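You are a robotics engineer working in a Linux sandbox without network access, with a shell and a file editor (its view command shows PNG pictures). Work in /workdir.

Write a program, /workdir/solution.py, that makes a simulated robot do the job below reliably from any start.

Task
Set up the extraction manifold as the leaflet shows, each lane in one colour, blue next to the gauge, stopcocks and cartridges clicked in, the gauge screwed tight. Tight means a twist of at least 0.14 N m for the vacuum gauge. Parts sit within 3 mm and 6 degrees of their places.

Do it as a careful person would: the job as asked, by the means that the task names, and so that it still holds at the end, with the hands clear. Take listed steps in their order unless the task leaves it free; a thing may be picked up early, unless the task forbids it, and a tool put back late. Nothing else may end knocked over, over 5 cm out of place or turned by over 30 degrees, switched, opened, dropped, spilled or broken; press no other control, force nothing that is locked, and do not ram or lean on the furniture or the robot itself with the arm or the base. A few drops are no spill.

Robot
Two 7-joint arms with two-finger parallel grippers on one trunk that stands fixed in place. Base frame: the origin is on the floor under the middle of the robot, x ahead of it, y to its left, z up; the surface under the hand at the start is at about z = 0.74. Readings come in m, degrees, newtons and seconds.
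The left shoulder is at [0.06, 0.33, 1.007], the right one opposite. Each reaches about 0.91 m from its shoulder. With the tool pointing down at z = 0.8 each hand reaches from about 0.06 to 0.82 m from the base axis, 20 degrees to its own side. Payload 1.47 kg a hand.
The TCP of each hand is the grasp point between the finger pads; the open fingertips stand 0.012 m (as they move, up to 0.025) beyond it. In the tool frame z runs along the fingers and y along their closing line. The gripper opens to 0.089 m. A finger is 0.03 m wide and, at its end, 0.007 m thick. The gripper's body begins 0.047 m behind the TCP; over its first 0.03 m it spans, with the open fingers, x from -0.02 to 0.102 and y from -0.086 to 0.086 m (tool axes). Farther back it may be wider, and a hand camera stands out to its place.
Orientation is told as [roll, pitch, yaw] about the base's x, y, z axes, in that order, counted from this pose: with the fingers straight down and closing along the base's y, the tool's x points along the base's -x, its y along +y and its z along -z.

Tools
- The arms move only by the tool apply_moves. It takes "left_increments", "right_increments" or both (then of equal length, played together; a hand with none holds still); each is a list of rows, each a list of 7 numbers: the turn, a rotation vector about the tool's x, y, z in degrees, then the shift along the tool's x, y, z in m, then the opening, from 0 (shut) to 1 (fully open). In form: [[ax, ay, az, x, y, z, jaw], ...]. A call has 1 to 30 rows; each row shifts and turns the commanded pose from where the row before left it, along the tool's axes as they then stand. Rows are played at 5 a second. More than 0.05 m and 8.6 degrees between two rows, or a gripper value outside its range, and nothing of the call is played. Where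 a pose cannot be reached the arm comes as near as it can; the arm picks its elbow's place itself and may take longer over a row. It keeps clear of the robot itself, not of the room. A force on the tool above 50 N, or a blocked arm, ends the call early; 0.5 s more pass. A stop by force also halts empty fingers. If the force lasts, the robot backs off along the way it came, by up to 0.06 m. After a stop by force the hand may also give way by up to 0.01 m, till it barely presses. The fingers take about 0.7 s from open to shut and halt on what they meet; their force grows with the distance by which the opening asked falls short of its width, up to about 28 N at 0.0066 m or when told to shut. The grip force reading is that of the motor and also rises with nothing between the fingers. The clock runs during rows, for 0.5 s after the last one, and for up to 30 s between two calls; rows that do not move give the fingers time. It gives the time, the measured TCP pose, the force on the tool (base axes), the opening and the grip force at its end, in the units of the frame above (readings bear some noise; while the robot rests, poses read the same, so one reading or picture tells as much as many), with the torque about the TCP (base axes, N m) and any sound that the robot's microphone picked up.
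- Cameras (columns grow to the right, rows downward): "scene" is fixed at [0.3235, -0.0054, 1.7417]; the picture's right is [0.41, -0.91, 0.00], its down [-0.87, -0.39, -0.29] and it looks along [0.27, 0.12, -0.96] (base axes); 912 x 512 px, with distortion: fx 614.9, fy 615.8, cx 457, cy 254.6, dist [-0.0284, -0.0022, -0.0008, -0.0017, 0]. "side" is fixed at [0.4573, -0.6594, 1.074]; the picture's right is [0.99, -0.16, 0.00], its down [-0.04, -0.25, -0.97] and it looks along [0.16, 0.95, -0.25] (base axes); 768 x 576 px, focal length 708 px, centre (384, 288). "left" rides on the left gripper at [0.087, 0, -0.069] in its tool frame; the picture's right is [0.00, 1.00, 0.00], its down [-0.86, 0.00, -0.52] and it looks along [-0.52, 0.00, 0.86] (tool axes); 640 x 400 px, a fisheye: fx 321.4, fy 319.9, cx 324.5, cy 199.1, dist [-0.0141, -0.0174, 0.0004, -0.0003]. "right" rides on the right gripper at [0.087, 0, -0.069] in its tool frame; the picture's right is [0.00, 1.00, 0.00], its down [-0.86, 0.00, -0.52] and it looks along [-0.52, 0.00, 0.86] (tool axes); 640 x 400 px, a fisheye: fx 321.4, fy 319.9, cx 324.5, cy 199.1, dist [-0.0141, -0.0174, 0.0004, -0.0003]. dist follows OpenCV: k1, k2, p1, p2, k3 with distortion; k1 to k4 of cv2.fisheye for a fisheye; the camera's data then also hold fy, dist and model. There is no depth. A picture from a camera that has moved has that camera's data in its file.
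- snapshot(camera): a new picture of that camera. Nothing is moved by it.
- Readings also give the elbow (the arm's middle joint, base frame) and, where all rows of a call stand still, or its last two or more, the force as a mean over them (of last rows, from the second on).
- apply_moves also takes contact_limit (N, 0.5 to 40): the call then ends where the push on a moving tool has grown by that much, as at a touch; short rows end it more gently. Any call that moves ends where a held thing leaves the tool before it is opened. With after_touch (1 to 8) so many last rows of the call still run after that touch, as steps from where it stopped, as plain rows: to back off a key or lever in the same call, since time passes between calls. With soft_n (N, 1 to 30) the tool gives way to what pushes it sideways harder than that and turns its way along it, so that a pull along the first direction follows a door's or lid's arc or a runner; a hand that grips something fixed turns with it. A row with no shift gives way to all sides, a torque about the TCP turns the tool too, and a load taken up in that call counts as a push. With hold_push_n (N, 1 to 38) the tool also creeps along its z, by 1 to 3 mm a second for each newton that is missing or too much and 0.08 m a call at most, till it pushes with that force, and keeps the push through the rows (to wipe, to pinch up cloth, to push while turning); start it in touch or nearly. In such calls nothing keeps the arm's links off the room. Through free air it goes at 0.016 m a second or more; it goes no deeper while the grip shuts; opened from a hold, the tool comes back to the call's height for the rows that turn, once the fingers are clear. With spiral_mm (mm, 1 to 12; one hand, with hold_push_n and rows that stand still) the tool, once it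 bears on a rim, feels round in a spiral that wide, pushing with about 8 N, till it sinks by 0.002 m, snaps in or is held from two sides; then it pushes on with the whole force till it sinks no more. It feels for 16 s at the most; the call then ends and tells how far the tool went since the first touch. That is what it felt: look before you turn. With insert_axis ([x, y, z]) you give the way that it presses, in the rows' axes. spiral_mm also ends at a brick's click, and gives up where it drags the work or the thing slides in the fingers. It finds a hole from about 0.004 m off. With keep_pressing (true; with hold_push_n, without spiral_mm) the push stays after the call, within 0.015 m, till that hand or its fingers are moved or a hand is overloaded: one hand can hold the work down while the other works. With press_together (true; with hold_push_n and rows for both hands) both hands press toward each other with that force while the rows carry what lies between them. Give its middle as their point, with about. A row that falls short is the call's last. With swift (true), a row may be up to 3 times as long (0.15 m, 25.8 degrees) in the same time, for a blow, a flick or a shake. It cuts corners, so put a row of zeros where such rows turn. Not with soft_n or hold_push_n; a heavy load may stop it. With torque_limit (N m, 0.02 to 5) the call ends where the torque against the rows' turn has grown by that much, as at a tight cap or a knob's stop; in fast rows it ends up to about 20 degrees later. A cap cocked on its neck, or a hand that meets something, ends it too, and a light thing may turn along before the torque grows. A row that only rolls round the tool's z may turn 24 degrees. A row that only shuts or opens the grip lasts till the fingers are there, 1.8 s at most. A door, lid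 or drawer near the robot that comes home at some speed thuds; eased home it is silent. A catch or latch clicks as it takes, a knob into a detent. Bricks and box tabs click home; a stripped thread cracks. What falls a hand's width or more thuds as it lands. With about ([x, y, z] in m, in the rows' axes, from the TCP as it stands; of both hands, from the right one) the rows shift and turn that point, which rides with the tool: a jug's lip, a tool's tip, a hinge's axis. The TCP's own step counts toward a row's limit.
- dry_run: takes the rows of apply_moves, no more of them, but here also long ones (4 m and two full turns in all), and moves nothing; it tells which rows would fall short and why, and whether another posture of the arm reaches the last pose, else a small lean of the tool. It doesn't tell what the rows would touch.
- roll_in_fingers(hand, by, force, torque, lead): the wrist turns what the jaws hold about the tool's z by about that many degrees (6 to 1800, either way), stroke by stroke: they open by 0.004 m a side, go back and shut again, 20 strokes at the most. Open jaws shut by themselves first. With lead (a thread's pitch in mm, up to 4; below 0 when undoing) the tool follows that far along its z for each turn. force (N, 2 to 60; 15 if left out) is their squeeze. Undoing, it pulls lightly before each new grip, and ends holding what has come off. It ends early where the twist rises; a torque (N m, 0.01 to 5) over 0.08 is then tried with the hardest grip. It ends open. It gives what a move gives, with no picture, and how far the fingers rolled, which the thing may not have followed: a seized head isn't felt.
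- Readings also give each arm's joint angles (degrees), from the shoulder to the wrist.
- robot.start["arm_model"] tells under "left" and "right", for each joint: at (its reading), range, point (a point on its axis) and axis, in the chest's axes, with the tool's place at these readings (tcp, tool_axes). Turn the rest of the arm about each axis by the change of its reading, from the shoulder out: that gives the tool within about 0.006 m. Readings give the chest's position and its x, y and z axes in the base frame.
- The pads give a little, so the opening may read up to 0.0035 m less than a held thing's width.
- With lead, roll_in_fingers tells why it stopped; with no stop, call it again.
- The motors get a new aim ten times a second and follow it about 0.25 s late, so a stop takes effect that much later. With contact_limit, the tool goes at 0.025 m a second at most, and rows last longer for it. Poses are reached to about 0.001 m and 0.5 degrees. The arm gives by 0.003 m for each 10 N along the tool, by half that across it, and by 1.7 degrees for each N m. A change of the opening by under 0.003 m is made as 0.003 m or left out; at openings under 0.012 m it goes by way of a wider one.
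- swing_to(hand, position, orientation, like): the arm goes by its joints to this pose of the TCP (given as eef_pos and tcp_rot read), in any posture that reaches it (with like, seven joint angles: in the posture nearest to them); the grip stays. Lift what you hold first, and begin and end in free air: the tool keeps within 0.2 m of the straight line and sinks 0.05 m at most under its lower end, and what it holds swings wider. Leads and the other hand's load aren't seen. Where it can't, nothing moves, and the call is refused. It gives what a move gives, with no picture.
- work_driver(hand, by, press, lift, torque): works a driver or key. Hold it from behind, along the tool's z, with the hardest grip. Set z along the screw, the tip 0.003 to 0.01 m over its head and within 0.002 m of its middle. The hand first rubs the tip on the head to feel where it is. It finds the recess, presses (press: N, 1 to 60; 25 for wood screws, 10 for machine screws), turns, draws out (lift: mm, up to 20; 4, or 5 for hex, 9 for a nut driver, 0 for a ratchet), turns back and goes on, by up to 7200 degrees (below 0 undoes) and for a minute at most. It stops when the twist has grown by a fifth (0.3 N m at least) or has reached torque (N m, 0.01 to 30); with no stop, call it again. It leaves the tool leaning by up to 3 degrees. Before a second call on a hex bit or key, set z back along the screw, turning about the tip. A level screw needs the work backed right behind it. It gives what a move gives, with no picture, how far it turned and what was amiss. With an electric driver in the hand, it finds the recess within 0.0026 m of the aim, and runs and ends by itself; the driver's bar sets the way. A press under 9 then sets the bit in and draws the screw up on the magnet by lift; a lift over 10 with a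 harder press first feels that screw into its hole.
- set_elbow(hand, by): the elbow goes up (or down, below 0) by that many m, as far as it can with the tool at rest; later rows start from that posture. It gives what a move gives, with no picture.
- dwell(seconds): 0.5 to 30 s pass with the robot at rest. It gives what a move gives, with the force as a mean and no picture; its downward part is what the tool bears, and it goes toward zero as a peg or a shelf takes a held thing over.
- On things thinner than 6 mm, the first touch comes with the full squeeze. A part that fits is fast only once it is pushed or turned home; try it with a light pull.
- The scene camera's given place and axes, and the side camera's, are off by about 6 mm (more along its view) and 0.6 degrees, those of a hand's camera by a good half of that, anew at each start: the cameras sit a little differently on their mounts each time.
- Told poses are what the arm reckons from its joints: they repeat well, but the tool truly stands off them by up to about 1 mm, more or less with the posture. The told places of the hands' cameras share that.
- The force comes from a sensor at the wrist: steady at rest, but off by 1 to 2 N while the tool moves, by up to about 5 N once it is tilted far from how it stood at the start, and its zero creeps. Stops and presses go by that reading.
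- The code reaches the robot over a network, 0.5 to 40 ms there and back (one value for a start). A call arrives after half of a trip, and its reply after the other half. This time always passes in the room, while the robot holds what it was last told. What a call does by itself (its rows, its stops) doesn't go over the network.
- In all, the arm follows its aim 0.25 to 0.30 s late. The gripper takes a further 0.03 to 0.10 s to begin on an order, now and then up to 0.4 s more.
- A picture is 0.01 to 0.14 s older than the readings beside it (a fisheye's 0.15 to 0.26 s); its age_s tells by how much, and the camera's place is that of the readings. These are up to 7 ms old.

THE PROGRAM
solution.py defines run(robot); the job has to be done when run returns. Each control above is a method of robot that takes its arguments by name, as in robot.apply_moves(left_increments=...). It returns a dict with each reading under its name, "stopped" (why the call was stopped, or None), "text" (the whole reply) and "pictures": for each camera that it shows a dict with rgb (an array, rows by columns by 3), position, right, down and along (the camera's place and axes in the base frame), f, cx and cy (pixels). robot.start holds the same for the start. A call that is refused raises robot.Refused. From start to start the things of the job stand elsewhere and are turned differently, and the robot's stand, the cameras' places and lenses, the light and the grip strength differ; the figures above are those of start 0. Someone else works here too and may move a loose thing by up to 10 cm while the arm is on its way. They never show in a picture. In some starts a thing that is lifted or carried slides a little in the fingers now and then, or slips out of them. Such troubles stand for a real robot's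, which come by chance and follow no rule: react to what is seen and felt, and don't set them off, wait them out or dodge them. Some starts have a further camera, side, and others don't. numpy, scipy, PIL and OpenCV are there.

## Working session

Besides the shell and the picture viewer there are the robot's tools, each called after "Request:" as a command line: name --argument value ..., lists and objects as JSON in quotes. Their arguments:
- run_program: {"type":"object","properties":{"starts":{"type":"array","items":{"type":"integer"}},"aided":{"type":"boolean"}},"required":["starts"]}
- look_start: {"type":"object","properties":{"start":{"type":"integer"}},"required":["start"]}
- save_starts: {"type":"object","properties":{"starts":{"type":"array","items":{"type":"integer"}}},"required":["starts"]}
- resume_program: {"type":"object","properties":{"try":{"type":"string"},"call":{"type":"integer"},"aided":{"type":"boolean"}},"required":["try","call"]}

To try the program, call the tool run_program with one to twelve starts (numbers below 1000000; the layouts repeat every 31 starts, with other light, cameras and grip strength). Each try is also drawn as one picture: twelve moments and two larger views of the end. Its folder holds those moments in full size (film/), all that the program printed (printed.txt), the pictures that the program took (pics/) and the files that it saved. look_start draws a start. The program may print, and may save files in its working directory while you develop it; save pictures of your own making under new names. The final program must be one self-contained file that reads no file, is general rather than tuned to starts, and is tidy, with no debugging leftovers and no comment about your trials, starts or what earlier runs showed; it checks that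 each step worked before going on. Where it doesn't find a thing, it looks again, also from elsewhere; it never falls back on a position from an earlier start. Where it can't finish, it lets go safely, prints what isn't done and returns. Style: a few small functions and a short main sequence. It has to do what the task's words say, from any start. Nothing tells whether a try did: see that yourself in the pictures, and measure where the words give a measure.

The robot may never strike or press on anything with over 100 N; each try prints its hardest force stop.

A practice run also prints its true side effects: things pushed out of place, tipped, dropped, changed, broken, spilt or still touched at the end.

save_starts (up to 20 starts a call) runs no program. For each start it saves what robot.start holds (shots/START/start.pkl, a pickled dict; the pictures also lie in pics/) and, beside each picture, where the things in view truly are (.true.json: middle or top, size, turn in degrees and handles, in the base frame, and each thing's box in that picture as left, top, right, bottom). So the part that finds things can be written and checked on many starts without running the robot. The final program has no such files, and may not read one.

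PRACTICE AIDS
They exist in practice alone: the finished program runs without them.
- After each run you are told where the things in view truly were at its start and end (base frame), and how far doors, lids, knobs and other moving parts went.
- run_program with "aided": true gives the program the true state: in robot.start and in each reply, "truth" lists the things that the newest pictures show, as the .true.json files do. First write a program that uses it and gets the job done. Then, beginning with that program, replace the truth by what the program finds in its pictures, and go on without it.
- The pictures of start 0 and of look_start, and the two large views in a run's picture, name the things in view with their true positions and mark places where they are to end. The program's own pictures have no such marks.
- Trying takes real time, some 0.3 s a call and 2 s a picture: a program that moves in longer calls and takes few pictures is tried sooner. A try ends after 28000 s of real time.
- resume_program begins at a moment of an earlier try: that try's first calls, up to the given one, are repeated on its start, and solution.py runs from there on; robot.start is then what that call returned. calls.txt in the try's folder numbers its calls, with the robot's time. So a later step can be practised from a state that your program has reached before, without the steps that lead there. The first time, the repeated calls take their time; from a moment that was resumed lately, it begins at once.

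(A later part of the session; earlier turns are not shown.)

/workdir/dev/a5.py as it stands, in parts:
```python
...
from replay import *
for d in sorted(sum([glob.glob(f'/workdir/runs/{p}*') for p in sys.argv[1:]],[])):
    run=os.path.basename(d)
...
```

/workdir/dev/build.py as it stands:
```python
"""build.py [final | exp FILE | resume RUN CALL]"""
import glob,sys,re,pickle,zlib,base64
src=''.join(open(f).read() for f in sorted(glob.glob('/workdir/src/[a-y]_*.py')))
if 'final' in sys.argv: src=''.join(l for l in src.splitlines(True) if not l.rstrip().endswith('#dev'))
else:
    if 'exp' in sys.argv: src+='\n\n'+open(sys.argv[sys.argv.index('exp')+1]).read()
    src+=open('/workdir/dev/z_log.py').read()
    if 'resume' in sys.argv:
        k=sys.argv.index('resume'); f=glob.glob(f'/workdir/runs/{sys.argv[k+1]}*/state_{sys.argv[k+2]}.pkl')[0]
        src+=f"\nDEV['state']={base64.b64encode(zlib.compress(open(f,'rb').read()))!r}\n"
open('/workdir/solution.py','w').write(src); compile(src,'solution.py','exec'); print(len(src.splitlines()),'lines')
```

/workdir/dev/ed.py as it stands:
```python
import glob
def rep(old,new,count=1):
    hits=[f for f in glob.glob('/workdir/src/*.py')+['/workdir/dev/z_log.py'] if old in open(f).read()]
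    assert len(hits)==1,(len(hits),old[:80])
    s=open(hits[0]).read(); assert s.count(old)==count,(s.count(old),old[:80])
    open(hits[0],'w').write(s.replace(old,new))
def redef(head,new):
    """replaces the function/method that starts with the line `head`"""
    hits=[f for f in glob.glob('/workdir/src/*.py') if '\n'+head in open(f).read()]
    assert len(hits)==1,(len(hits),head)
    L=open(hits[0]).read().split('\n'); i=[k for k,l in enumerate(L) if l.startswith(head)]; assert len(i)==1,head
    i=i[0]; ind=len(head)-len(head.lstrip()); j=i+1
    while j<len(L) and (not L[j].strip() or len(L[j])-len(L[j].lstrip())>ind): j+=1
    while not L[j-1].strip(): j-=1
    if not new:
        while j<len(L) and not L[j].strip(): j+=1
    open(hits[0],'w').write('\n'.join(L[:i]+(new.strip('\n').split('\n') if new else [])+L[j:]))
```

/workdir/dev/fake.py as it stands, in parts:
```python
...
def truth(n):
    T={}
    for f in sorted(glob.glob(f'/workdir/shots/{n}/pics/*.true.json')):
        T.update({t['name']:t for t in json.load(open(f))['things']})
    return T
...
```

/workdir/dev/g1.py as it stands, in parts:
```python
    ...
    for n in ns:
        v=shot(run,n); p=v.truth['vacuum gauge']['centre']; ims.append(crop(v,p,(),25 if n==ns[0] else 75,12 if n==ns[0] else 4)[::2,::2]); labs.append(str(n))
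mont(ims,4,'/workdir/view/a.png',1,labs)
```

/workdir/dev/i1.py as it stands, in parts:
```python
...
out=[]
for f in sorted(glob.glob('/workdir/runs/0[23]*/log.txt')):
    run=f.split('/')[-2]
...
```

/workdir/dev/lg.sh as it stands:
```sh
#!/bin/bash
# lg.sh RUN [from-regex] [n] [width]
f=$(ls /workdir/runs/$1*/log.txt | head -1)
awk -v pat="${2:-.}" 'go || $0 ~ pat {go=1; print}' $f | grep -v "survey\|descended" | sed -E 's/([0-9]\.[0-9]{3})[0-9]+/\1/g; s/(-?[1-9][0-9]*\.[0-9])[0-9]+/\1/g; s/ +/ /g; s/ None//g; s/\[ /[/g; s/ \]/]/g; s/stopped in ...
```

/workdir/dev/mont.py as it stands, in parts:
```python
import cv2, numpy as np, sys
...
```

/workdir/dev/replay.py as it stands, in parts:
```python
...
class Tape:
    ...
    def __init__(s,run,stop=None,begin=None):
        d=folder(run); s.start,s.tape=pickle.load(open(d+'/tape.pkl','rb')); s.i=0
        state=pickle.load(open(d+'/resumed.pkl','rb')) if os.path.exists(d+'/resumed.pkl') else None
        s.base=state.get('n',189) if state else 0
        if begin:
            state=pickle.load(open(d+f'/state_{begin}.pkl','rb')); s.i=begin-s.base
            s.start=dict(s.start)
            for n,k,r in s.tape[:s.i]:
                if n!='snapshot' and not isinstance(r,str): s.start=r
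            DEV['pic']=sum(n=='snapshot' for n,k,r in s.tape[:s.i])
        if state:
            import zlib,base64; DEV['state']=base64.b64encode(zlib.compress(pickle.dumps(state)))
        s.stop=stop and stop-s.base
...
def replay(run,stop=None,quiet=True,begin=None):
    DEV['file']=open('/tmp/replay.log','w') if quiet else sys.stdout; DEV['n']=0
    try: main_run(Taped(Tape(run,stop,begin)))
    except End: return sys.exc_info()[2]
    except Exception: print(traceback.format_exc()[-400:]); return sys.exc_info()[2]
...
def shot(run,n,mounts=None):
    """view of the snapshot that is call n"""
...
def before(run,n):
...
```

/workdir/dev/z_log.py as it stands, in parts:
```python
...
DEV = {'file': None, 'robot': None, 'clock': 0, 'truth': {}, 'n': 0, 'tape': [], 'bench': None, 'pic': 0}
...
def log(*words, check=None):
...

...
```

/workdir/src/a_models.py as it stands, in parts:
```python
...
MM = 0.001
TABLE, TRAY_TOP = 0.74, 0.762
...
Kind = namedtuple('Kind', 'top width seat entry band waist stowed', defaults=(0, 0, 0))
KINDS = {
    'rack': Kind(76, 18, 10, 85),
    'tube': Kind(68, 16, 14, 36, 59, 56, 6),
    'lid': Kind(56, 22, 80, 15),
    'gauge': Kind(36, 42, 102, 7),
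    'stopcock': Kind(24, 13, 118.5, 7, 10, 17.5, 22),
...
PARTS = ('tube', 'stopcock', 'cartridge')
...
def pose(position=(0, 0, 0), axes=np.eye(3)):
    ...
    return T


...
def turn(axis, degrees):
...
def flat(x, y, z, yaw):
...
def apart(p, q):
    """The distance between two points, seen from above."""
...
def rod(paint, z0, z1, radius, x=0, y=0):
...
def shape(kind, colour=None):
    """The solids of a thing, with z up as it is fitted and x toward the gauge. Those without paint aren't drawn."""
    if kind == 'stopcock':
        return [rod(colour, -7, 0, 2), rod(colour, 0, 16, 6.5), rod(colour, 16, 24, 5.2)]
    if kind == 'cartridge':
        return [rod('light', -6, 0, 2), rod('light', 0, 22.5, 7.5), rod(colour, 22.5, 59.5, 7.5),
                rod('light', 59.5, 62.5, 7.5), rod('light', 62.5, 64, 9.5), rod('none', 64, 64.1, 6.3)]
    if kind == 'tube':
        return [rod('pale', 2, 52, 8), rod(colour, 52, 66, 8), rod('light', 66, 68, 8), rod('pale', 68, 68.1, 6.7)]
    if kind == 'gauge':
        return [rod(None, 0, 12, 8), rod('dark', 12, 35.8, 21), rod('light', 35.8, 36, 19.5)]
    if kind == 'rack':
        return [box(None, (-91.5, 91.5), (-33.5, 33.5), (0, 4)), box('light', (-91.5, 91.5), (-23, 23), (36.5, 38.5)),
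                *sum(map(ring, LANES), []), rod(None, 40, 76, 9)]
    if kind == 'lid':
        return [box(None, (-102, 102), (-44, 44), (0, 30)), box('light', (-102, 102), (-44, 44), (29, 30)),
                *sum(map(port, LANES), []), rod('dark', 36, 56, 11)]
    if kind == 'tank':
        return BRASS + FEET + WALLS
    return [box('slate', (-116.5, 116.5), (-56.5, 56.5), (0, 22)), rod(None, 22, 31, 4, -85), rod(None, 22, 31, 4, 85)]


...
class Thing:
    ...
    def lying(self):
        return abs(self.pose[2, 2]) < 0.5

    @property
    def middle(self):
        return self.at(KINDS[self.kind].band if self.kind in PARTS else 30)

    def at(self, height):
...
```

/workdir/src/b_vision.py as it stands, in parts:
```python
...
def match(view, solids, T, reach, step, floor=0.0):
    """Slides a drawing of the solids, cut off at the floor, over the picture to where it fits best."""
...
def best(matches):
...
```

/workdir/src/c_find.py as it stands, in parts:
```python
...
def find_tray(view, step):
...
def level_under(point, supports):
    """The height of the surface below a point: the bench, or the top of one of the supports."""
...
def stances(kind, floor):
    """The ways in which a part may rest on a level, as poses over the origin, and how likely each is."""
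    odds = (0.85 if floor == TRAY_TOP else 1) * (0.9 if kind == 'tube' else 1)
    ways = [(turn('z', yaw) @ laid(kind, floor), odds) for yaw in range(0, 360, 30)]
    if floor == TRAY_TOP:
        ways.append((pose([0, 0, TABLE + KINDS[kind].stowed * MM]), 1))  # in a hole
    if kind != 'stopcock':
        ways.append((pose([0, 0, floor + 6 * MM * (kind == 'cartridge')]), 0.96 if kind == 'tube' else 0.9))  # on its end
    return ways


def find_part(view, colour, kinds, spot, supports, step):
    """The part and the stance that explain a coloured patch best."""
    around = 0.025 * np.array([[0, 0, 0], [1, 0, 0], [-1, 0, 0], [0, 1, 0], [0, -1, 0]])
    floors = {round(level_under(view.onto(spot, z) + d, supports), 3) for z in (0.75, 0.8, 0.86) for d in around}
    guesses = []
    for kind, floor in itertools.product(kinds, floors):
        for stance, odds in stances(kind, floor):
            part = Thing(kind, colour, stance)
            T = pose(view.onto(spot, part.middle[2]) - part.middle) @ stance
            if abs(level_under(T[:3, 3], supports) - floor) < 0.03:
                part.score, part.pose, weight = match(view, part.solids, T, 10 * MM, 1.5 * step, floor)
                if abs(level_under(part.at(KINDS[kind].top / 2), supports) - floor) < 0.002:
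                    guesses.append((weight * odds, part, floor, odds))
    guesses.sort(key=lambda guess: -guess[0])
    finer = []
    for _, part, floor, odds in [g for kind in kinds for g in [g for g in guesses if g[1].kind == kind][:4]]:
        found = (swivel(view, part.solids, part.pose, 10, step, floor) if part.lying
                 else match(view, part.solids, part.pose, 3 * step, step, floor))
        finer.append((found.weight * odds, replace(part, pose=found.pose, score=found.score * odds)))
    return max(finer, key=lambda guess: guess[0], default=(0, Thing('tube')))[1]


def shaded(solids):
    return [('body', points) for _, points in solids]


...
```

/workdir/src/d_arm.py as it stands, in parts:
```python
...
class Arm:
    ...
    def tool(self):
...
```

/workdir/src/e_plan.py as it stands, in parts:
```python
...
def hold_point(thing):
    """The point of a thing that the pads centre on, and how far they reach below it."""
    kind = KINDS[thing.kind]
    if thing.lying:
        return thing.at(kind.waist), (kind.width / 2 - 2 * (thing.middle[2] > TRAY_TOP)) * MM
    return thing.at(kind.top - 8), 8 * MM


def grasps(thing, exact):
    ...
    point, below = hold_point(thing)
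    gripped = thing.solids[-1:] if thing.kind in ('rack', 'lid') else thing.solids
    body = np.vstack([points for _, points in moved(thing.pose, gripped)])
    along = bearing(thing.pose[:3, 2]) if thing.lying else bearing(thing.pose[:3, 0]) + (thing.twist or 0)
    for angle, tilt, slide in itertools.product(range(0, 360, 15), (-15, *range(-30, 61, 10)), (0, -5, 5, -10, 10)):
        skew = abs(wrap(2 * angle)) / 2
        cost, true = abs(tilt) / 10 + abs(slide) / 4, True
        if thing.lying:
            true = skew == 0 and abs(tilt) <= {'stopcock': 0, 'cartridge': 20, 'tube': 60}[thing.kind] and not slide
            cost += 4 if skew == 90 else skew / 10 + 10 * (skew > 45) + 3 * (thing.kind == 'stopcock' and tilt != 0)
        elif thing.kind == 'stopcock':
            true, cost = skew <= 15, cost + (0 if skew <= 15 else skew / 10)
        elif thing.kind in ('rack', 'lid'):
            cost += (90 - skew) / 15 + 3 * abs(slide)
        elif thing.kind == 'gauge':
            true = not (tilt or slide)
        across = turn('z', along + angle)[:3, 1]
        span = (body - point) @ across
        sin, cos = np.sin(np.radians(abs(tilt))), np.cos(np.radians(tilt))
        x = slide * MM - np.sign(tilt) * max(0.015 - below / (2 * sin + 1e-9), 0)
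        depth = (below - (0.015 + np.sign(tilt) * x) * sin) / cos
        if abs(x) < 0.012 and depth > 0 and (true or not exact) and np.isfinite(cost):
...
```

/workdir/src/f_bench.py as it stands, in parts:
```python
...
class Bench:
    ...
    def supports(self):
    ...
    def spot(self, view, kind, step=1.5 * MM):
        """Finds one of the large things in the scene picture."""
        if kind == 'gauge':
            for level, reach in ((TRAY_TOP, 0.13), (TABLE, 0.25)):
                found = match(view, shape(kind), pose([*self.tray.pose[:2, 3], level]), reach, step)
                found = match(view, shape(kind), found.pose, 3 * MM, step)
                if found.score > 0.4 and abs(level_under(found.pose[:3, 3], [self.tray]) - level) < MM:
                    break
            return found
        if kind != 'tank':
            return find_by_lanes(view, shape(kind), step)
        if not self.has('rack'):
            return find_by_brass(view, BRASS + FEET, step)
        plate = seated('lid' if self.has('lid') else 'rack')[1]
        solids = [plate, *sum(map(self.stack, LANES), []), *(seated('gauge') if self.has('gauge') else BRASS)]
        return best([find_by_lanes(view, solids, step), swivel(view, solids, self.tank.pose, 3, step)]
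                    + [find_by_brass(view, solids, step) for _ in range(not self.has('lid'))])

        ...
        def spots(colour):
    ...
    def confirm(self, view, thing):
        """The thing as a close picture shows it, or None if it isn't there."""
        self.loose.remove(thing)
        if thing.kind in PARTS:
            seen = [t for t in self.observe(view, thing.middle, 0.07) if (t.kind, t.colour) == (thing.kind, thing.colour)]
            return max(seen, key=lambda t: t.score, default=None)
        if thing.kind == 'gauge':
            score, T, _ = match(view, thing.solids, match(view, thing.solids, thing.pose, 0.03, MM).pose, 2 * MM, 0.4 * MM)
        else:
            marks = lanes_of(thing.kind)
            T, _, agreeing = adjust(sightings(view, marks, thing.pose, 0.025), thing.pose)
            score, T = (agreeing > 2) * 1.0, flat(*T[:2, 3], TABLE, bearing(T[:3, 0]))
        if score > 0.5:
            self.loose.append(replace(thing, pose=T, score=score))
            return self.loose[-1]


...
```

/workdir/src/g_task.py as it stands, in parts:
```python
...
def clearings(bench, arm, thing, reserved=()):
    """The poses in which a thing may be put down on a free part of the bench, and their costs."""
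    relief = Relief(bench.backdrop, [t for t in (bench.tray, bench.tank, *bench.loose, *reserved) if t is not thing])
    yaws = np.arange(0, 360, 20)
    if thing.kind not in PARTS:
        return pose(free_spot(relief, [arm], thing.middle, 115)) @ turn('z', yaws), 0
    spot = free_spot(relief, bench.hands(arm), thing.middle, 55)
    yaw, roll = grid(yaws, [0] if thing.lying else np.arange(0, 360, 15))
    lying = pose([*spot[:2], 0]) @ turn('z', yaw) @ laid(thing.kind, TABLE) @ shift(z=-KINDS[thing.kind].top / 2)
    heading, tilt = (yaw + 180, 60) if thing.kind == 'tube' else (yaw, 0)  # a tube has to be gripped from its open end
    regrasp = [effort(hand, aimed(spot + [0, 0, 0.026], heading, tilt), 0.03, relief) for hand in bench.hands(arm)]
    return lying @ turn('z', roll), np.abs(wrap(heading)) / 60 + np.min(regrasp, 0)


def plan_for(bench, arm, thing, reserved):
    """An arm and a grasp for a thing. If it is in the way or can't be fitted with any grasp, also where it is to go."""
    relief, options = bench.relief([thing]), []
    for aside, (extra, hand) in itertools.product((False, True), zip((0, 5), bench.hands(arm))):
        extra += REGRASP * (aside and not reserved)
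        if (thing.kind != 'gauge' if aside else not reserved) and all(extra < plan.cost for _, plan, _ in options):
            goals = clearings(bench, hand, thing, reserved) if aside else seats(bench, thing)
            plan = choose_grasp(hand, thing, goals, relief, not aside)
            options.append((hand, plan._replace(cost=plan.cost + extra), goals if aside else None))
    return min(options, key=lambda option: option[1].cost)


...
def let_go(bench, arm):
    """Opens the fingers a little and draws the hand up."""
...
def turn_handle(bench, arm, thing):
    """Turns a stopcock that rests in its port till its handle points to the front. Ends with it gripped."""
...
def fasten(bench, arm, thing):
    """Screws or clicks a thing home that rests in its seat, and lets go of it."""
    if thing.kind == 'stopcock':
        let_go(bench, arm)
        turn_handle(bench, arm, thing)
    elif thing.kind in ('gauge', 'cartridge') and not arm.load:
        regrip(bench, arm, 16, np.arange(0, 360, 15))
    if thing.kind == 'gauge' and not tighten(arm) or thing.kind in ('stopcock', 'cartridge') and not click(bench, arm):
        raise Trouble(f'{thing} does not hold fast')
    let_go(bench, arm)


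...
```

```bash
cd /workdir; mkdir -p backup; cp -r src backup/src_1600; cd dev; python3 - <<'E'
from ed import *
rep("'gauge': Kind(36, 42, 102, 7),","'gauge': Kind(36, 42, 102, 7, 20, 24, 22),")
rep("return [rod(None, 0, 12, 8), rod('dark', 12, 35.8, 21)","return [rod('yellow', 0, 12, 8), rod('dark', 12, 35.8, 21)")
rep("""        return abs(self.pose[2, 2]) < 0.5
""","""        return abs(self.pose[2, 2]) < 0.8

    @property
    def upright(self):
        return self.pose[2, 2] > 0.8
""")
rep("return self.at(KINDS[self.kind].band if self.kind in PARTS else 30)","return self.at(KINDS[self.kind].band if self.kind in (*PARTS, 'gauge') else 30)")
rep("""    if floor == TRAY_TOP:
        ways.append((pose([0, 0, TABLE + KINDS[kind].stowed * MM]), 1))  # in a hole
""","""    if kind == 'gauge':  # on its face, or leaning on its stem
        ways.append((pose([0, 0, floor + 36 * MM]) @ turn('y', 180), odds))
        ways += [(flat(0, 0, floor + 5.4 * MM, yaw) @ turn('y', 43), odds) for yaw in range(0, 360, 30)]
    if floor == TRAY_TOP:
        ways.append((pose([0, 0, TABLE + KINDS[kind].stowed * MM]), 1))  # in its place on the tray
""")
rep("""def shaded(solids):
""","""def find_gauge(view, near, reach, supports, step):
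    \"\"\"The gauge, guessed from its white face and, as it may have fallen over, from each patch that may be its stem.\"\"\"
    face = match(view, shape('gauge'), pose(near - [0, 0, 0.02]), reach, 1.5 * step).pose[:3, 3] + [0, 0, 0.02]
    stems = [spot for spot in view.spots('yellow', near[2]) if apart(spot, near) < reach]
    return max((find_part(view, None, ['gauge'], spot, supports, step) for spot in (face, *stems)), key=lambda t: t.score)


def shaded(solids):
""")
rep("part.score, part.pose, weight = match(view, part.solids, T, 10 * MM, 1.5 * step, floor)","part.score, part.pose, weight = match(view, part.solids, T, (10 if colour else 18) * MM, 1.5 * step, floor)")
rep("""            for level, reach in ((TRAY_TOP, 0.13), (TABLE, 0.25)):
                found = match(view, shape(kind), pose([*self.tray.pose[:2, 3], level]), reach, step)
                found = match(view, shape(kind), found.pose, 3 * MM, step)
                if found.score > 0.4 and abs(level_under(found.pose[:3, 3], [self.tray]) - level) < MM:
                    break
            return found
""","""            return best(find_gauge(view, self.tray.at(42), reach, self.supports(), 1.2 * MM) for reach in (0.13, 0.5))
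""")
rep("""            score, T, _ = match(view, thing.solids, match(view, thing.solids, thing.pose, 0.03, MM).pose, 2 * MM, 0.4 * MM)
""","""            seen = find_gauge(view, thing.middle, 0.04, self.supports(), 0.5 * MM)
            score, T = seen.score, seen.pose
""")
rep("""    if thing.lying:
        return thing.at(kind.waist), (kind.width / 2""","""    if thing.kind == 'gauge' and not thing.upright:
        return thing.at(kind.waist), 9 * MM
    if thing.lying:
        return thing.at(kind.waist), (kind.width / 2""")
rep("{'stopcock': 0, 'cartridge': 20, 'tube': 60}[thing.kind]","{'stopcock': 0, 'cartridge': 20, 'gauge': 30, 'tube': 60}[thing.kind]")
rep("""    if thing.kind not in PARTS:
        return pose(free_spot""","""    if thing.kind in ('rack', 'lid'):
        return pose(free_spot""")
rep("if (thing.kind != 'gauge' if aside else not reserved) and all(","if (not (thing.kind == 'gauge' and thing.upright) if aside else not reserved) and all(")
rep("""    if thing.kind == 'stopcock':
        let_go(bench, arm)
        turn_handle(bench, arm, thing)
""","""    if thing.kind == 'stopcock' or thing.kind == 'gauge' and arm.tool[2, 2] > -0.99:
        let_go(bench, arm)
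    if thing.kind == 'stopcock':
        turn_handle(bench, arm, thing)
""")
E
cat > g2.py <<'E'
"""gauge recognition on recorded pictures"""
from replay import *
import time
DEV['file']=open('/tmp/replay.log','w')
for d in sorted(sum([glob.glob(f'/workdir/runs/{p}*') for p in sys.argv[1:]],[])):
    run=os.path.basename(d)
    if not os.path.exists(d+'/tape.pkl'): continue
    t=Tape(run); out=[]
    if t.base: continue
    hov=[int(l.split()[1][1:]) for l in open(d+'/log.txt') if 'hover the gauge' in l]
    ns=[i+1 for i,x in enumerate(t.tape) if x[0]=='snapshot']
    sc=[n for n in ns if t.tape[n-1][1]['camera']=='scene']
    for n in sorted(set(sc[:1]+sc[2:]+hov+(ns[-4:] if run.startswith('032') else []))):
        v=shot(run,n); g=v.truth.get('vacuum gauge')
        if not g or g['centre'][2]>0.84: continue
        try: b=before(run,n+1)
        except IndexError: b=None
        t0=time.time()
        if n in sc:
            tray=Thing('tray',None,find_tray(v,2*MM).pose); sup=[tray]+(b.supports()[1:] if b else [])
            f=best(find_gauge(v,tray.at(42),r,sup,1.2*MM) for r in (0.13,0.5))
        else: f=find_gauge(v,np.add(g['centre'],[0.004,-0.004,0]),0.04,b.supports(),0.5*MM)
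        out.append('%s%d %.2f %s t%d/%d'%('S' if n in sc else 'h',n,f.score,((f.at(18)-g['centre'])/MM).round(1),np.degrees(np.arccos(f.pose[2,2])),g['tilt']))
    print(run,' | '.join(out).replace('  ',' '),flush=True)
E
time python3 g2.py 032 033
```

```text
032_start0 S3 1.03 [-8.8 5.6 0. ] t0/0 | h45 0.77 [0.7 0.7 0. ] t0/0 | h48 0.78 [0.7 0.3 0. ] t0/0 | h51 0.78 [0.7 0.9 0. ] t0/0 | h54 0.80 [0.3 0.7 0. ] t0/0
032_start1 S3 1.01 [-1.7 -1.2 0. ] t0/0 | h45 0.83 [0.2 0.1 0. ] t0/0 | h48 0.81 [ 0.2 -0.4 0. ] t0/0 | h51 0.87 [0.6 0. 0. ] t0/0 | h54 0.83 [0.2 0.2 0. ] t0/0
032_start2 S3 0.97 [-5.5 6.9 0. ] t0/0 | h36 0.77 [ 0.6 -0.3 0. ] t0/0 | S46 0.95 [-5.8 6.3 0. ] t0/0 | h50 0.71 [-0.4 -1.4 0. ] t0/0 | h53 0.78 [ 0.2 -0.9 0. ] t0/0 | h56 0.76 [-0.1 -0.7 0. ] t0/0
032_start3 S3 1.01 [-10.2 -10.2  0. ] t0/0 | h48 0.76 [0.3 0.2 0. ] t0/0 | h51 0.77 [-0.2 -0.3 0. ] t0/0 | h54 0.83 [-0. -0.1 0. ] t0/0 | h57 0.81 [-0. -0.1 0. ] t0/0
032_start4 S3 0.98 [-5.9 5.7 0. ] t0/0 | h35 0.70 [0.4 0.2 0. ] t0/0 | S45 0.84 [-5.8 5.3 0. ] t180/180 | h49 0.63 [ 0.2 -0.1 0. ] t180/180 | h52 0.61 [0.3 0.1 0. ] t180/180 | h55 0.66 [0.3 0.2 0. ] t180/180
032_start5 S3 0.94 [ 1.5 -7.3 0. ] t0/0 | h45 0.82 [ 0.3 -0.  0. ] t0/0 | h48 0.79 [ 0.3 -0.4 0. ] t0/0 | h51 0.85 [0.7 0.1 0. ] t0/0 | h54 0.81 [0.2 0.2 0. ] t0/0
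032_start6 S3 1.02 [ 3.8 11.8 0. ] t0/0 | h45 0.75 [ 0.5 -0.1 0. ] t0/0 | h48 0.76 [ 0.4 -0.3 0. ] t0/0 | h51 0.83 [ 0.6 -0.2 0. ] t0/0 | h54 0.79 [ 0.6 -0.  0. ] t0/0
032_start7 S3 1.01 [ 1.8 -0.7 0. ] t0/0 | h37 0.80 [ 0.7 -1.  0. ] t0/0 | S47 0.70 [ 2.5 -2.4 -4. ] t180/167 | h51 0.53 [-18.  4.9 -1. ] t90/167 | h54 0.45 [ 0.4 -3.8 -4. ] t180/167 | h57 0.57 [ 0.1 0.4 -4. ] t180/167
033_start104 S3 0.93 [7.1 6.6 0. ] t0/0 | h181 0.68 [-0.5 0.4 0. ] t0/0
033_start107 S3 0.99 [17.3 8.5 0. ] t0/0 | S33 1.00 [17.3 8.6 0. ] t0/0 | h202 0.77 [-1. -0.3 0. ] t0/0
033_start110 S3 0.99 [-12.3 -7.  0. ] t0/0 | h175 0.67 [-1.3 0.  0. ] t0/0
033_start111 S3 1.00 [ 6.2 -0.9 0. ] t0/0 | S29 1.00 [ 6.2 -0.9 0. ] t0/0 | h195 0.74 [ 0.1 -0.4 0. ] t0/0
033_start94 S3 0.99 [ 1.2 -4.8 0. ] t0/0 | S19 1.00 [ 1.2 -4.8 0. ] t0/0 | S170 1.00 [ 1.2 -4.8 0. ] t0/0 | h200 0.81 [0.1 0.6 0. ] t0/0
033_start95 S3 1.01 [ -2.8 -10.4  0. ] t0/0 | h179 0.72 [0.2 0.8 0. ] t0/0
033_start96 S3 0.95 [8.8 3.2 0. ] t0/0 | S175 0.95 [9.8 3.2 0. ] t0/0 | h205 0.78 [-0.1 0.1 0. ] t0/0
033_start97 S3 1.02 [13.4 4.4 0. ] t0/0 | h175 0.58 [-0.3 0.2 0. ] t0/0
real	0m50.420s
user	0m47.502s
sys	0m3.119s
```

```bash
cd /workdir/dev; python3 g2.py 021 022 023 026 029 030 031 2>&1 | python3 -c "
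import sys,re
S=[];H=[]
for l in sys.stdin:
    for m in re.finditer(r'([Sh])(\d+) (\S+) \[(.*?)\] t(\d+)/(\d+)',l):
        e=[float(x) for x in m.group(4).split()]; r=(float(m.group(3)),l.split()[0],m.group(2),e,m.group(5),m.group(6))
        (S if m.group(1)=='S' else H).append(r)
    if 'Error' in l: print(l)
print(len(S),sorted(S)[:4],[r for r in S if r[4]!=r[5]])
print(len(H),sorted(H)[:6],[r for r in H if r[4]!=r[5]], max(max(map(abs,r[3])) for r in H))
"
cat > x_gauge.py <<'E'
class Again(dict):
    left = 4
    def __delitem__(self, key):
        self.left -= 1
        if self.left: self[key] = (int(self.rng.random() < 0.25), self.rng.uniform(0.05, 0.9))
        else: dict.__delitem__(self, key)
job_run = run
def run(robot):
    drops = DEV['drops'] = Again(); drops.rng = np.random.default_rng(int(abs(robot.start['left_eef_pos'][0]) * 1e4))
    drops['gauge', None] = (0, drops.rng.uniform(0.05, 0.9)); DEV['stop'] = 8
    job_run(robot)
E
python3 - <<'E'
from ed import *
rep("""        if score > 0.5:
            self.loose.append(replace""","""        if score > 0.4:
            self.loose.append(replace""")
E
cd ..; python3 dev/build.py exp dev/x_gauge.py
```

```text
30 [(0.85, '022_start34', '3', [-3.2, 6.2, 0.0], '0', '0'), (0.85, '022_start34', '44', [-3.2, 6.2, 0.0], '0', '0'), (0.95, '026_start64', '3', [17.3, -7.6, 0.0], '0', '0'), (0.96, '021_start52', '3', [-12.7, 1.1, 0.0], '0', '0')] []
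13 [(0.62, '026_start64', '180', [0.2, 1.1, 0.0], '0', '0'), (0.82, '022_start40', '203', [-0.6, -0.6, 0.0], '0', '0'), (0.85, '022_start34', '224', [-1.1, 0.5, 0.0], '0', '0'), (0.85, '022_start41', '192', [0.3, 0.3, 0.0], '0', '0'), (0.86, '023_start57', '190', [-0.2, 0.8, 0.0], '0', '0'), (0.86, '023_start59', '188', [-0.6, 0.5, 0.0], '0', '0')] [] 1.7
1690 lines
```

Request:
run_program --starts '[98,99,100,101]' --aided true

```text
start 98: the program ran to its end; ended at 834 s after 463 calls; force stops 0; side effects: none; picture: runs/034_start98/film.png
truly, at the start (base frame, m): manifold tank middle [0.702, 0.178, 0.795], turned -74.0 degrees; tube rack middle [0.504, 0.232, 0.778], turned 131.0 degrees; manifold lid middle [0.516, 0.417, 0.768], turned 8.0 degrees; red collection tube middle [0.68, -0.075, 0.78], turned 93.0 degrees; yellow collection tube middle [0.588, -0.08, 0.78], turned 93.0 degrees; green collection tube middle [0.725, -0.072, 0.78], turned 93.0 degrees; blue collection tube middle [0.634, -0.077, 0.78], turned 93.0 degrees; red stopcock middle [0.625, 0.002, 0.77], turned -87.0 degrees; red cartridge middle [0.631, -0.037, 0.781], turned 93.0 degrees; yellow stopcock middle [0.717, 0.008, 0.77], turned -87.0 degrees; yellow cartridge middle [0.677, -0.035, 0.781], turned 93.0 degrees; green stopcock middle [0.671, 0.005, 0.77], turned -87.0 degrees; green cartridge middle [0.584, -0.141, 0.748], turned -153.0 degrees; blue stopcock middle [0.579, 0.0, 0.77], turned -87.0 degrees; blue cartridge middle [0.806, -0.078, 0.748], turned -23.0 degrees; vacuum gauge middle [0.535, -0.043, 0.78], turned -87.0 degrees
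truly, at the end (base frame, m): manifold tank middle [0.364, -0.016, 0.795], turned -73.0 degrees; tube rack middle [0.356, 0.006, 0.788], turned -73.0 degrees; manifold lid middle [0.357, 0.005, 0.848], turned -73.0 degrees; red collection tube middle [0.335, 0.076, 0.788], turned 82.0 degrees; yellow collection tube middle [0.345, 0.04, 0.788], turned 52.0 degrees; green collection tube middle [0.366, -0.028, 0.788], turned -175.0 degrees; blue collection tube middle [0.377, -0.064, 0.788], turned 94.0 degrees; red stopcock middle [0.625, 0.002, 0.77], turned -87.0 degrees; red cartridge middle [0.631, -0.037, 0.781], turned 93.0 degrees; yellow stopcock middle [0.717, 0.008, 0.77], turned -87.0 degrees; yellow cartridge middle [0.677, -0.035, 0.781], turned 93.0 degrees; green stopcock middle [0.671, 0.005, 0.77], turned -87.0 degrees; green cartridge middle [0.584, -0.141, 0.748], turned -153.0 degrees; blue stopcock middle [0.579, 0.0, 0.77], turned -87.0 degrees; blue cartridge middle [0.806, -0.078, 0.748], turned -23.0 degrees; vacuum gauge middle [0.36, -0.123, 0.757], turned 78.0 degrees
Trouble: the gauge slipped out of the fingers.
Trouble: the gauge slipped out of the fingers.
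Trouble: the gauge slipped out of the fingers.
Trouble: the gauge slipped out of the fingers.
Trouble: the gauge could not be picked up.
Trouble: the gauge could not be picked up.
Trouble: the gauge could not be picked up.
Gave up. Not fitted: the gauge, the green stopcock, the yellow stopcock, the blue stopcock, the red stopcock, the blue cartridge, the green cartridge, the yellow cartridge, the red cartridge

start 99: the program ran to its end; ended at 760 s after 442 calls; force stops 0; side effects: none; picture: runs/034_start99/film.png
truly, at the start (base frame, m): manifold tank middle [0.663, 0.127, 0.795], turned -90.0 degrees; tube rack middle [0.496, 0.175, 0.778], turned 166.0 degrees; manifold lid middle [0.606, 0.329, 0.768], turned 8.0 degrees; red collection tube middle [0.688, -0.135, 0.78], turned 90.0 degrees; yellow collection tube middle [0.596, -0.135, 0.78], turned 90.0 degrees; green collection tube middle [0.734, -0.135, 0.78], turned 90.0 degrees; blue collection tube middle [0.642, -0.135, 0.78], turned 90.0 degrees; red stopcock middle [0.638, -0.055, 0.77], turned -90.0 degrees; red cartridge middle [0.554, -0.203, 0.748], turned -45.0 degrees; yellow stopcock middle [0.714, -0.017, 0.745], turned -175.0 degrees; yellow cartridge middle [0.688, -0.095, 0.781], turned 90.0 degrees; green stopcock middle [0.684, -0.055, 0.77], turned -90.0 degrees; green cartridge middle [0.596, -0.095, 0.781], turned 90.0 degrees; blue stopcock middle [0.576, -0.006, 0.746], turned 63.0 degrees; blue cartridge middle [0.773, -0.075, 0.748], turned -98.0 degrees; vacuum gauge middle [0.546, -0.095, 0.78], turned -90.0 degrees
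truly, at the end (base frame, m): manifold tank middle [0.407, 0.001, 0.795], turned -88.0 degrees; tube rack middle [0.405, 0.025, 0.788], turned -88.0 degrees; manifold lid middle [0.405, 0.025, 0.848], turned -88.0 degrees; red collection tube middle [0.403, 0.098, 0.788], turned -117.0 degrees; yellow collection tube middle [0.403, 0.06, 0.788], turned 78.0 degrees; green collection tube middle [0.406, -0.01, 0.788], turned -179.0 degrees; blue collection tube middle [0.407, -0.047, 0.788], turned 31.0 degrees; red stopcock middle [0.638, -0.055, 0.77], turned -90.0 degrees; red cartridge middle [0.554, -0.203, 0.748], turned -45.0 degrees; yellow stopcock middle [0.714, -0.017, 0.745], turned -175.0 degrees; yellow cartridge middle [0.688, -0.095, 0.781], turned 90.0 degrees; green stopcock middle [0.684, -0.055, 0.77], turned -90.0 degrees; green cartridge middle [0.596, -0.095, 0.781], turned 90.0 degrees; blue stopcock middle [0.576, -0.006, 0.746], turned 63.0 degrees; blue cartridge middle [0.773, -0.075, 0.748], turned -98.0 degrees; vacuum gauge middle [0.251, -0.067, 0.758], turned -167.0 degrees
Trouble: the gauge slipped out of the fingers.
Trouble: the gauge slipped out of the fingers.
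Trouble: the gauge slipped out of the fingers.
Trouble: the gauge slipped out of the fingers.
Trouble: the gauge could not be picked up.
Trouble: the gauge could not be picked up.
Trouble: the gauge could not be picked up.
Gave up. Not fitted: the gauge, the green stopcock, the yellow stopcock, the blue stopcock, the red stopcock, the blue cartridge, the green cartridge, the yellow cartridge, the red cartridge

start 100: the program ran to its end; ended at 587 s after 332 calls; force stops 0; side effects: none; picture: runs/034_start100/film.png
truly, at the start (base frame, m): manifold tank middle [0.543, 0.121, 0.795], turned 14.0 degrees; tube rack middle [0.422, -0.028, 0.778], turned 4.0 degrees; manifold lid middle [0.634, 0.295, 0.768], turned 6.0 degrees; red collection tube middle [0.688, -0.185, 0.78], turned 90.0 degrees; yellow collection tube middle [0.596, -0.185, 0.78], turned 90.0 degrees; green collection tube middle [0.734, -0.185, 0.78], turned 90.0 degrees; blue collection tube middle [0.642, -0.185, 0.78], turned 90.0 degrees; red stopcock middle [0.657, -0.066, 0.745], turned 10.0 degrees; red cartridge middle [0.642, -0.145, 0.781], turned 90.0 degrees; yellow stopcock middle [0.769, -0.091, 0.746], turned 167.0 degrees; yellow cartridge middle [0.611, -0.246, 0.748], turned -34.0 degrees; green stopcock middle [0.76, -0.062, 0.745], turned -128.0 degrees; green cartridge middle [0.596, -0.145, 0.781], turned 90.0 degrees; blue stopcock middle [0.592, -0.051, 0.745], turned -59.0 degrees; blue cartridge middle [0.737, -0.246, 0.748], turned 38.0 degrees; vacuum gauge middle [0.546, -0.145, 0.78], turned -90.0 degrees
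truly, at the end (base frame, m): manifold tank middle [0.385, -0.04, 0.795], turned 13.0 degrees; tube rack middle [0.362, -0.045, 0.788], turned 13.0 degrees; manifold lid middle [0.362, -0.045, 0.848], turned 13.0 degrees; red collection tube middle [0.29, -0.061, 0.788], turned -122.0 degrees; yellow collection tube middle [0.328, -0.053, 0.788], turned 178.0 degrees; green collection tube middle [0.396, -0.037, 0.788], turned 72.0 degrees; blue collection tube middle [0.433, -0.029, 0.788], turned 178.0 degrees; red stopcock middle [0.657, -0.066, 0.745], turned 10.0 degrees; red cartridge middle [0.642, -0.145, 0.781], turned 90.0 degrees; yellow stopcock middle [0.769, -0.091, 0.746], turned 167.0 degrees; yellow cartridge middle [0.611, -0.246, 0.748], turned -34.0 degrees; green stopcock middle [0.76, -0.062, 0.745], turned -128.0 degrees; green cartridge middle [0.596, -0.145, 0.781], turned 90.0 degrees; blue stopcock middle [0.592, -0.051, 0.745], turned -59.0 degrees; blue cartridge middle [0.737, -0.246, 0.748], turned 38.0 degrees; vacuum gauge middle [0.437, -0.109, 0.758], turned -117.0 degrees
Trouble: the gauge slipped out of the fingers.
Trouble: the gauge slipped out of the fingers.
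Trouble: the right arm refused a move: it found no way there; nothing moved.
Trouble: the right arm refused a move: it found no way there; nothing moved.
Trouble: the right arm refused a move: it found no way there; nothing moved.
Trouble: the right arm refused a move: it found no way there; nothing moved.
Trouble: the right arm refused a move: it found no way there; nothing moved.
Gave up. Not fitted: the gauge, the green stopcock, the yellow stopcock, the blue stopcock, the red stopcock, the blue cartridge, the green cartridge, the yellow cartridge, the red cartridge

start 101: the program ran to its end; ended at 777 s after 448 calls; force stops 0; side effects: none; picture: runs/034_start101/film.png
truly, at the start (base frame, m): manifold tank middle [0.719, 0.148, 0.795], turned 108.0 degrees; tube rack middle [0.555, 0.212, 0.778], turned -74.0 degrees; manifold lid middle [0.705, 0.414, 0.768], turned -173.0 degrees; red collection tube middle [0.685, -0.128, 0.78], turned 86.0 degrees; yellow collection tube middle [0.593, -0.121, 0.78], turned 86.0 degrees; green collection tube middle [0.731, -0.131, 0.78], turned 86.0 degrees; blue collection tube middle [0.639, -0.125, 0.78], turned 86.0 degrees; red stopcock middle [0.641, -0.045, 0.77], turned -94.0 degrees; red cartridge middle [0.642, -0.085, 0.781], turned 86.0 degrees; yellow stopcock middle [0.784, -0.088, 0.745], turned 139.0 degrees; yellow cartridge middle [0.818, -0.14, 0.748], turned -132.0 degrees; green stopcock middle [0.687, -0.048, 0.77], turned -94.0 degrees; green cartridge middle [0.588, -0.234, 0.748], turned 74.0 degrees; blue stopcock middle [0.595, -0.041, 0.77], turned -94.0 degrees; blue cartridge middle [0.734, -0.092, 0.781], turned 86.0 degrees; vacuum gauge middle [0.546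, -0.078, 0.78], turned -94.0 degrees
truly, at the end (base frame, m): manifold tank middle [0.42, 0.119, 0.795], turned 108.0 degrees; tube rack middle [0.427, 0.099, 0.788], turned 108.0 degrees; manifold lid middle [0.427, 0.098, 0.848], turned 108.0 degrees; red collection tube middle [0.449, 0.03, 0.788], turned 43.0 degrees; yellow collection tube middle [0.437, 0.066, 0.788], turned 44.0 degrees; green collection tube middle [0.416, 0.133, 0.788], turned -137.0 degrees; blue collection tube middle [0.405, 0.168, 0.788], turned 88.0 degrees; red stopcock middle [0.641, -0.045, 0.77], turned -94.0 degrees; red cartridge middle [0.642, -0.085, 0.781], turned 86.0 degrees; yellow stopcock middle [0.784, -0.088, 0.745], turned 139.0 degrees; yellow cartridge middle [0.818, -0.14, 0.748], turned -132.0 degrees; green stopcock middle [0.687, -0.048, 0.77], turned -94.0 degrees; green cartridge middle [0.588, -0.234, 0.748], turned 74.0 degrees; blue stopcock middle [0.596, -0.04, 0.77], turned -103.0 degrees; blue cartridge middle [0.734, -0.092, 0.781], turned 86.0 degrees; vacuum gauge middle [0.349, 0.588, 0.761], turned -55.0 degrees
Trouble: the gauge slipped out of the fingers.
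Trouble: the gauge slipped out of the fingers.
Trouble: the gauge slipped out of the fingers.
Trouble: the gauge slipped out of the fingers.
Trouble: the gauge could not be picked up.
Trouble: the gauge could not be picked up.
Trouble: the gauge could not be picked up.
Gave up. Not fitted: the gauge, the green stopcock, the yellow stopcock, the blue stopcock, the red stopcock, the blue cartridge, the green cartridge, the yellow cartridge, the red cartridge
```

```bash
cd /workdir; for s in 98 99 100 101; do echo "--- $s"; dev/lg.sh 034_start$s "===== the gauge" 200 150 | grep -v "measure\|inspect\|lifted\|=====" | awk '/awkward/{n++; if(n>2) next} {print}' | head -36; done
```

```text
--- 98
 298 #177 p31 hover gauge 1.3 False ((0.704), ([2.6, 0.592, 0.]),) [err [0.2 -0.3 0.]]
 298 #177 p31 plan right 0.265 direct 0.054 [1. 0.3 -0.] [-0. -0. -1.]
 304 #180 p31 gripped gauge 0.041 0.042 0.054
 305 #182 p31 TEST DROP gauge [0.445 -0.039 0.903]
 305 #182 p31 TROUBLE gauge slipped out of fingers 
 334 #196 p34 hover gauge 1.8 False ((0.654), ([3.0, -0.536, 0.]),) [err [-0.1 -1. 0.]]
 334 #196 p34 plan right 0.225 direct 0.054 [0.9 0.5 -0.] [-0. -0. -1.]
 340 #199 p34 gripped gauge 0.042 0.042 0.054
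 342 #201 p34 TEST DROP gauge [0.438 -0.025 0.896]
 342 #201 p34 TROUBLE gauge slipped out of fingers 
 367 #213 p37 hover gauge 31.4 False ((0.549), ([2.5, -1.0, 0.]),) [err [0. -0.4 0.] tilt 180]
 367 #213 p37 plan right 30.7 aside 0.054 [0.8 0.2 -0.5] [-0.5 -0.1 -0.9]
 377 #216 p37 gripped gauge 0.041 0.042 0.054
 389 #221 p37 put down [0.585 0.446 -0.404] [err [0. -1. 0.]]
 397 #227 p38 hover gauge 2.3 False ((0.562), ([1.3, 0.187, 0.]),) [err [1.3 -1.8 0.]]
 397 #227 p38 plan right 1.5 direct 0.054 [0.8 -0.6 -0.] [-0. 0. -1.]
 404 #230 p38 gripped gauge 0.041 0.042 0.054
 409 #235 p39 TEST DROP gauge [0.354 -0.099 0.926]
 409 #235 p39 TROUBLE gauge slipped out of fingers 
 434 #247 p42 hover gauge 30.1 False ((0.578), ([5.3, -3.6, -5.]),) [err [-0.4 -0.1 0.] tilt 180]
 434 #247 p42 plan right 31.3 aside 0.054 [-0. -0.9 -0.5] [0. 0.5 -0.9]
 443 #250 p42 gripped gauge 0.042 0.042 0.054
 457 #255 p42 put down [0.531 0.28 0.889] [err [-1. -3. 1.] tilt 48]
 464 #261 p43 hover gauge 1.6 False ((0.609), ([1.1, 3.9, -0.973]),) [err [0.1 2.6 1.6] tilt 49]
 464 #261 p43 plan right 0.455 direct 0.054 [0.3 1. -0.] [-0. -0. -1.]
 471 #264 p43 gripped gauge 0.042 0.042 0.054
 473 #266 p43 TEST DROP gauge [0.342 -0.081 0.925]
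 473 #266 p43 TROUBLE gauge slipped out of fingers 
 495 #275 p45 awkward gauge inf [err [-5.2 -25.2 -110.]]
 517 #285 p48 hover gauge 1.3 False
 529 #292 p50 hover gauge 1.3 False
 542 #299 p52 hover gauge 1.3 False
 558 #306 p54 hover gauge 1.3 False
 572 #313 p56 hover gauge 1.3 False
 586 #320 p58 hover gauge 1.3 False
 601 #327 p60 hover gauge 1.3 False
--- 99
 289 #185 p32 hover gauge 1.3 False ((0.749), ([-1.6, 2.1, 0.]),) [err [0.1 0.3 0.]]
 289 #185 p32 plan right 0.226 direct 0.054 [1. 0.3 -0.] [-0. -0. -1.]
 295 #188 p32 gripped gauge 0.042 0.042 0.054
 296 #190 p32 TEST DROP gauge [0.519 -0.078 0.876]
 296 #190 p32 TROUBLE gauge slipped out of fingers 
 319 #201 p35 hover gauge 0.405 False ((0.721), ([-0.584, 2.5, 0.]),) [err [0.4 -0. 0.]]
 319 #201 p35 plan right 0.215 direct 0.054 [-1. 0. -0.] [0. -0. -1.]
 324 #204 p35 gripped gauge 0.042 0.042 0.054
 326 #206 p35 TEST DROP gauge [0.516 -0.07 0.87]
 326 #206 p35 TROUBLE gauge slipped out of fingers 
 349 #218 p38 hover gauge 0.404 False ((0.693), ([-1.0, 1.9, 0.]),) [err [0. 0.3 0.]]
 349 #218 p38 plan right 0.209 direct 0.054 [0.9 0.5 -0.] [-0. -0. -1.]
 355 #221 p38 gripped gauge 0.041 0.042 0.054
 356 #223 p38 TEST DROP gauge [0.474 -0.058 0.901]
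 356 #223 p38 TROUBLE gauge slipped out of fingers 
 384 #237 p41 hover gauge 6.5 False ((0.691), ([-1.2, 1.9, 0.]),) [err [-0.4 -0.3 0.]]
 384 #237 p41 plan left 0.136 direct 0.054 [1. -0.3 -0.] [-0. 0. -1.]
 389 #240 p41 gripped gauge 0.042 0.042 0.054
 394 #245 p42 TEST DROP gauge [0.407 -0.107 0.921]
 394 #245 p42 TROUBLE gauge slipped out of fingers 
 420 #257 p45 hover gauge 29.4 False
 435 #264 p47 hover gauge 29.7 False
 448 #271 p49 hover gauge 29.7 False
 462 #278 p51 hover gauge 29.7 False
 477 #285 p53 hover gauge 29.7 False
 490 #292 p55 hover gauge 29.7 False
 505 #299 p57 hover gauge 29.7 False
 519 #306 p59 hover gauge 29.7 False
 519 #306 p59 TROUBLE gauge could not be picked up 
 536 #317 p62 hover gauge 29.4 False
 552 #324 p64 hover gauge 29.7 False
 567 #331 p66 hover gauge 29.7 False
 581 #338 p68 hover gauge 29.7 False
 596 #345 p70 hover gauge 29.7 False
 610 #352 p72 hover gauge 29.7 False
 624 #359 p74 hover gauge 29.7 False
--- 100
 296 #186 p32 hover gauge 1.2 False ((0.662), ([0.39 , 0.945, 0.]),) [err [-0.3 -0.4 0.]]
 296 #186 p32 plan right 0.168 direct 0.054 [0.7 0.7 -0.] [-0. -0. -1.]
 302 #189 p32 gripped gauge 0.042 0.042 0.054
 304 #191 p32 TEST DROP gauge [0.482 -0.109 0.895]
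 304 #191 p32 TROUBLE gauge slipped out of fingers 
 325 #200 p34 awkward gauge inf [err [5. -12.7 0.6]]
 332 #206 p36 hover gauge 1.1 False ((0.698), ([0.123, -0.204, 0.]),) [err [-0.8 -1.1 0.]]
 332 #206 p36 plan right 1.1 direct 0.054 [1. -0. -0.] [-0. 0. -1.]
 337 #209 p36 gripped gauge 0.042 0.042 0.054
 339 #211 p36 TEST DROP gauge [0.512 -0.105 0.877]
 339 #211 p36 TROUBLE gauge slipped out of fingers 
 365 #223 p39 hover gauge 31.8 False ((0.611), ([0.544, 0.411, 0.]),) [err [-0.1 -0.4 0.] tilt 180]
 365 #223 p39 plan right 31.5 aside 0.054 [0.4 -0.8 -0.5] [-0.2 0.4 -0.9]
 376 #226 p39 gripped gauge 0.041 0.042 0.054
 379 #228 p39 REFUSED swing_to it found no way there; nothing moved
 379 #228 p39 TROUBLE right arm refused a move: it found no way there; nothing moved 
 387 #232 p39 put down [0.801 -0.888 0.652] [err [-1.1 0.6 -0.7] tilt 180]
 411 #244 p42 hover gauge 32.1 False ((0.625), ([0.615, 0.727, 0.]),) [err [-0.5 0.2 0.] tilt 180]
 411 #244 p42 plan right 31.8 aside 0.054 [0.4 -0.8 -0.5] [-0.2 0.4 -0.9]
 422 #247 p42 gripped gauge 0.041 0.042 0.054
 425 #249 p42 REFUSED swing_to it found no way there; nothing moved
 425 #249 p42 TROUBLE right arm refused a move: it found no way there; nothing moved 
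 434 #253 p42 put down [0.857 -1.4 1.0] [err [-1.2 1.5 -1.1] tilt 180]
 456 #265 p45 hover gauge 32.9 False ((0.627), ([0.282, 0.696, 0.]),) [err [-0.4 -0.2 0.] tilt 180]
 456 #265 p45 plan right 32.6 aside 0.054 [0.4 -0.8 -0.5] [-0.2 0.4 -0.9]
 468 #268 p45 gripped gauge 0.041 0.042 0.054
 470 #270 p45 REFUSED swing_to it found no way there; nothing moved
 470 #270 p45 TROUBLE right arm refused a move: it found no way there; nothing moved 
 479 #274 p45 put down [-0.263 0.575 1.0] [err [0.2 -1.6 -0.9] tilt 180]
 505 #288 p48 hover gauge 33.7 False ((0.594), ([0.441, 0.745, 0.]),) [err [-0. 0.2 0.] tilt 180]
 505 #288 p48 plan right 33.1 aside 0.054 [0.4 -0.8 -0.5] [-0.2 0.4 -0.9]
 517 #291 p48 gripped gauge 0.041 0.042 0.054
 520 #294 p48 REFUSED swing_to it found no way there; nothing moved
 520 #294 p48 TROUBLE right arm refused a move: it found no way there; nothing moved 
 529 #298 p48 put down [-0.229 0.137 1.3] [err [-0.6 -0.5 -1.6] tilt 180]
 555 #312 p51 hover gauge 33.7 False ((0.602), ([0.298, 0.53 , 0.]),) [err [-1. -0.4 0.] tilt 180]
--- 101
 291 #175 p31 hover gauge 1.4 False ((0.716), ([3.2, 4.8, 0.]),) [err [0.3 0.9 0.]]
 291 #175 p31 plan right 0.258 direct 0.054 [1. 0.3 -0.] [-0. -0. -1.]
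 297 #178 p31 gripped gauge 0.042 0.042 0.054
 298 #180 p31 TEST DROP gauge [0.527 -0.032 0.891]
 298 #180 p31 TROUBLE gauge slipped out of fingers 
 326 #193 p34 hover gauge 29.6 False ((0.472), ([2.6, 3.7, 0.]),) [err [1.2 -1.9 0.]]
 326 #193 p34 plan right 29.1 aside 0.059 [0.9 -0.4 -0.2] [-0.2 0.1 -1.]
 332 #196 p34 gripped gauge 0.045 0.042 0.059
 339 #199 p34 put down [-0.014 0.514 -0.099] [err [2. 0. 0.]]
 344 #204 p35 hover gauge 3.5 False ((0.646), ([-1.5, 0.936, 0.]),) [err [0.5 -0. 0.]]
 344 #204 p35 plan right 3.4 direct 0.054 [1. -0. -0.2] [-0.2 0. -1.]
 351 #207 p35 gripped gauge 0.042 0.042 0.054
 355 #210 p35 TEST DROP gauge [0.479 0.083 0.928]
 355 #210 p35 TROUBLE gauge slipped out of fingers 
 382 #223 p38 hover gauge 1.9 False ((0.572), ([3.9, -0.077, 0.]),) [err [3. -4. 0.6] tilt 48]
 382 #223 p38 plan right 1.9 direct 0.054 [0.9 0.3 -0.3] [-0.3 -0.1 -1.]
 390 #226 p38 gripped gauge 0.045 0.042 0.054
 392 #228 p38 TEST DROP gauge [0.505 0.084 0.897]
 392 #228 p38 TROUBLE gauge slipped out of fingers 
 423 #243 p41 hover gauge 6.1 False ((0.634), ([-0.219, 1.0, 0.]),) [err [0.6 -0.3 0.]]
 423 #243 p41 plan left 0.845 direct 0.054 [-0.7 -0.7 -0.] [0. 0. -1.]
 429 #246 p41 gripped gauge 0.042 0.042 0.054
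 431 #248 p41 TEST DROP gauge [0.462 0.121 0.925]
 431 #248 p41 TROUBLE gauge slipped out of fingers 
 456 #261 p44 hover gauge 8.5 False
 466 #268 p46 hover gauge 33.2 False
 479 #275 p48 hover gauge 30.4 False
 494 #282 p50 hover gauge 30.4 False
 508 #289 p52 hover gauge 30.4 False
 523 #296 p54 hover gauge 30.4 False
 537 #303 p56 hover gauge 30.4 False
 548 #310 p58 hover gauge 33.2 False
 548 #310 p58 TROUBLE gauge could not be picked up 
 567 #322 p61 hover gauge 30.4 False
 582 #329 p63 hover gauge 30.4 False
 596 #336 p65 hover gauge 30.4 False
```

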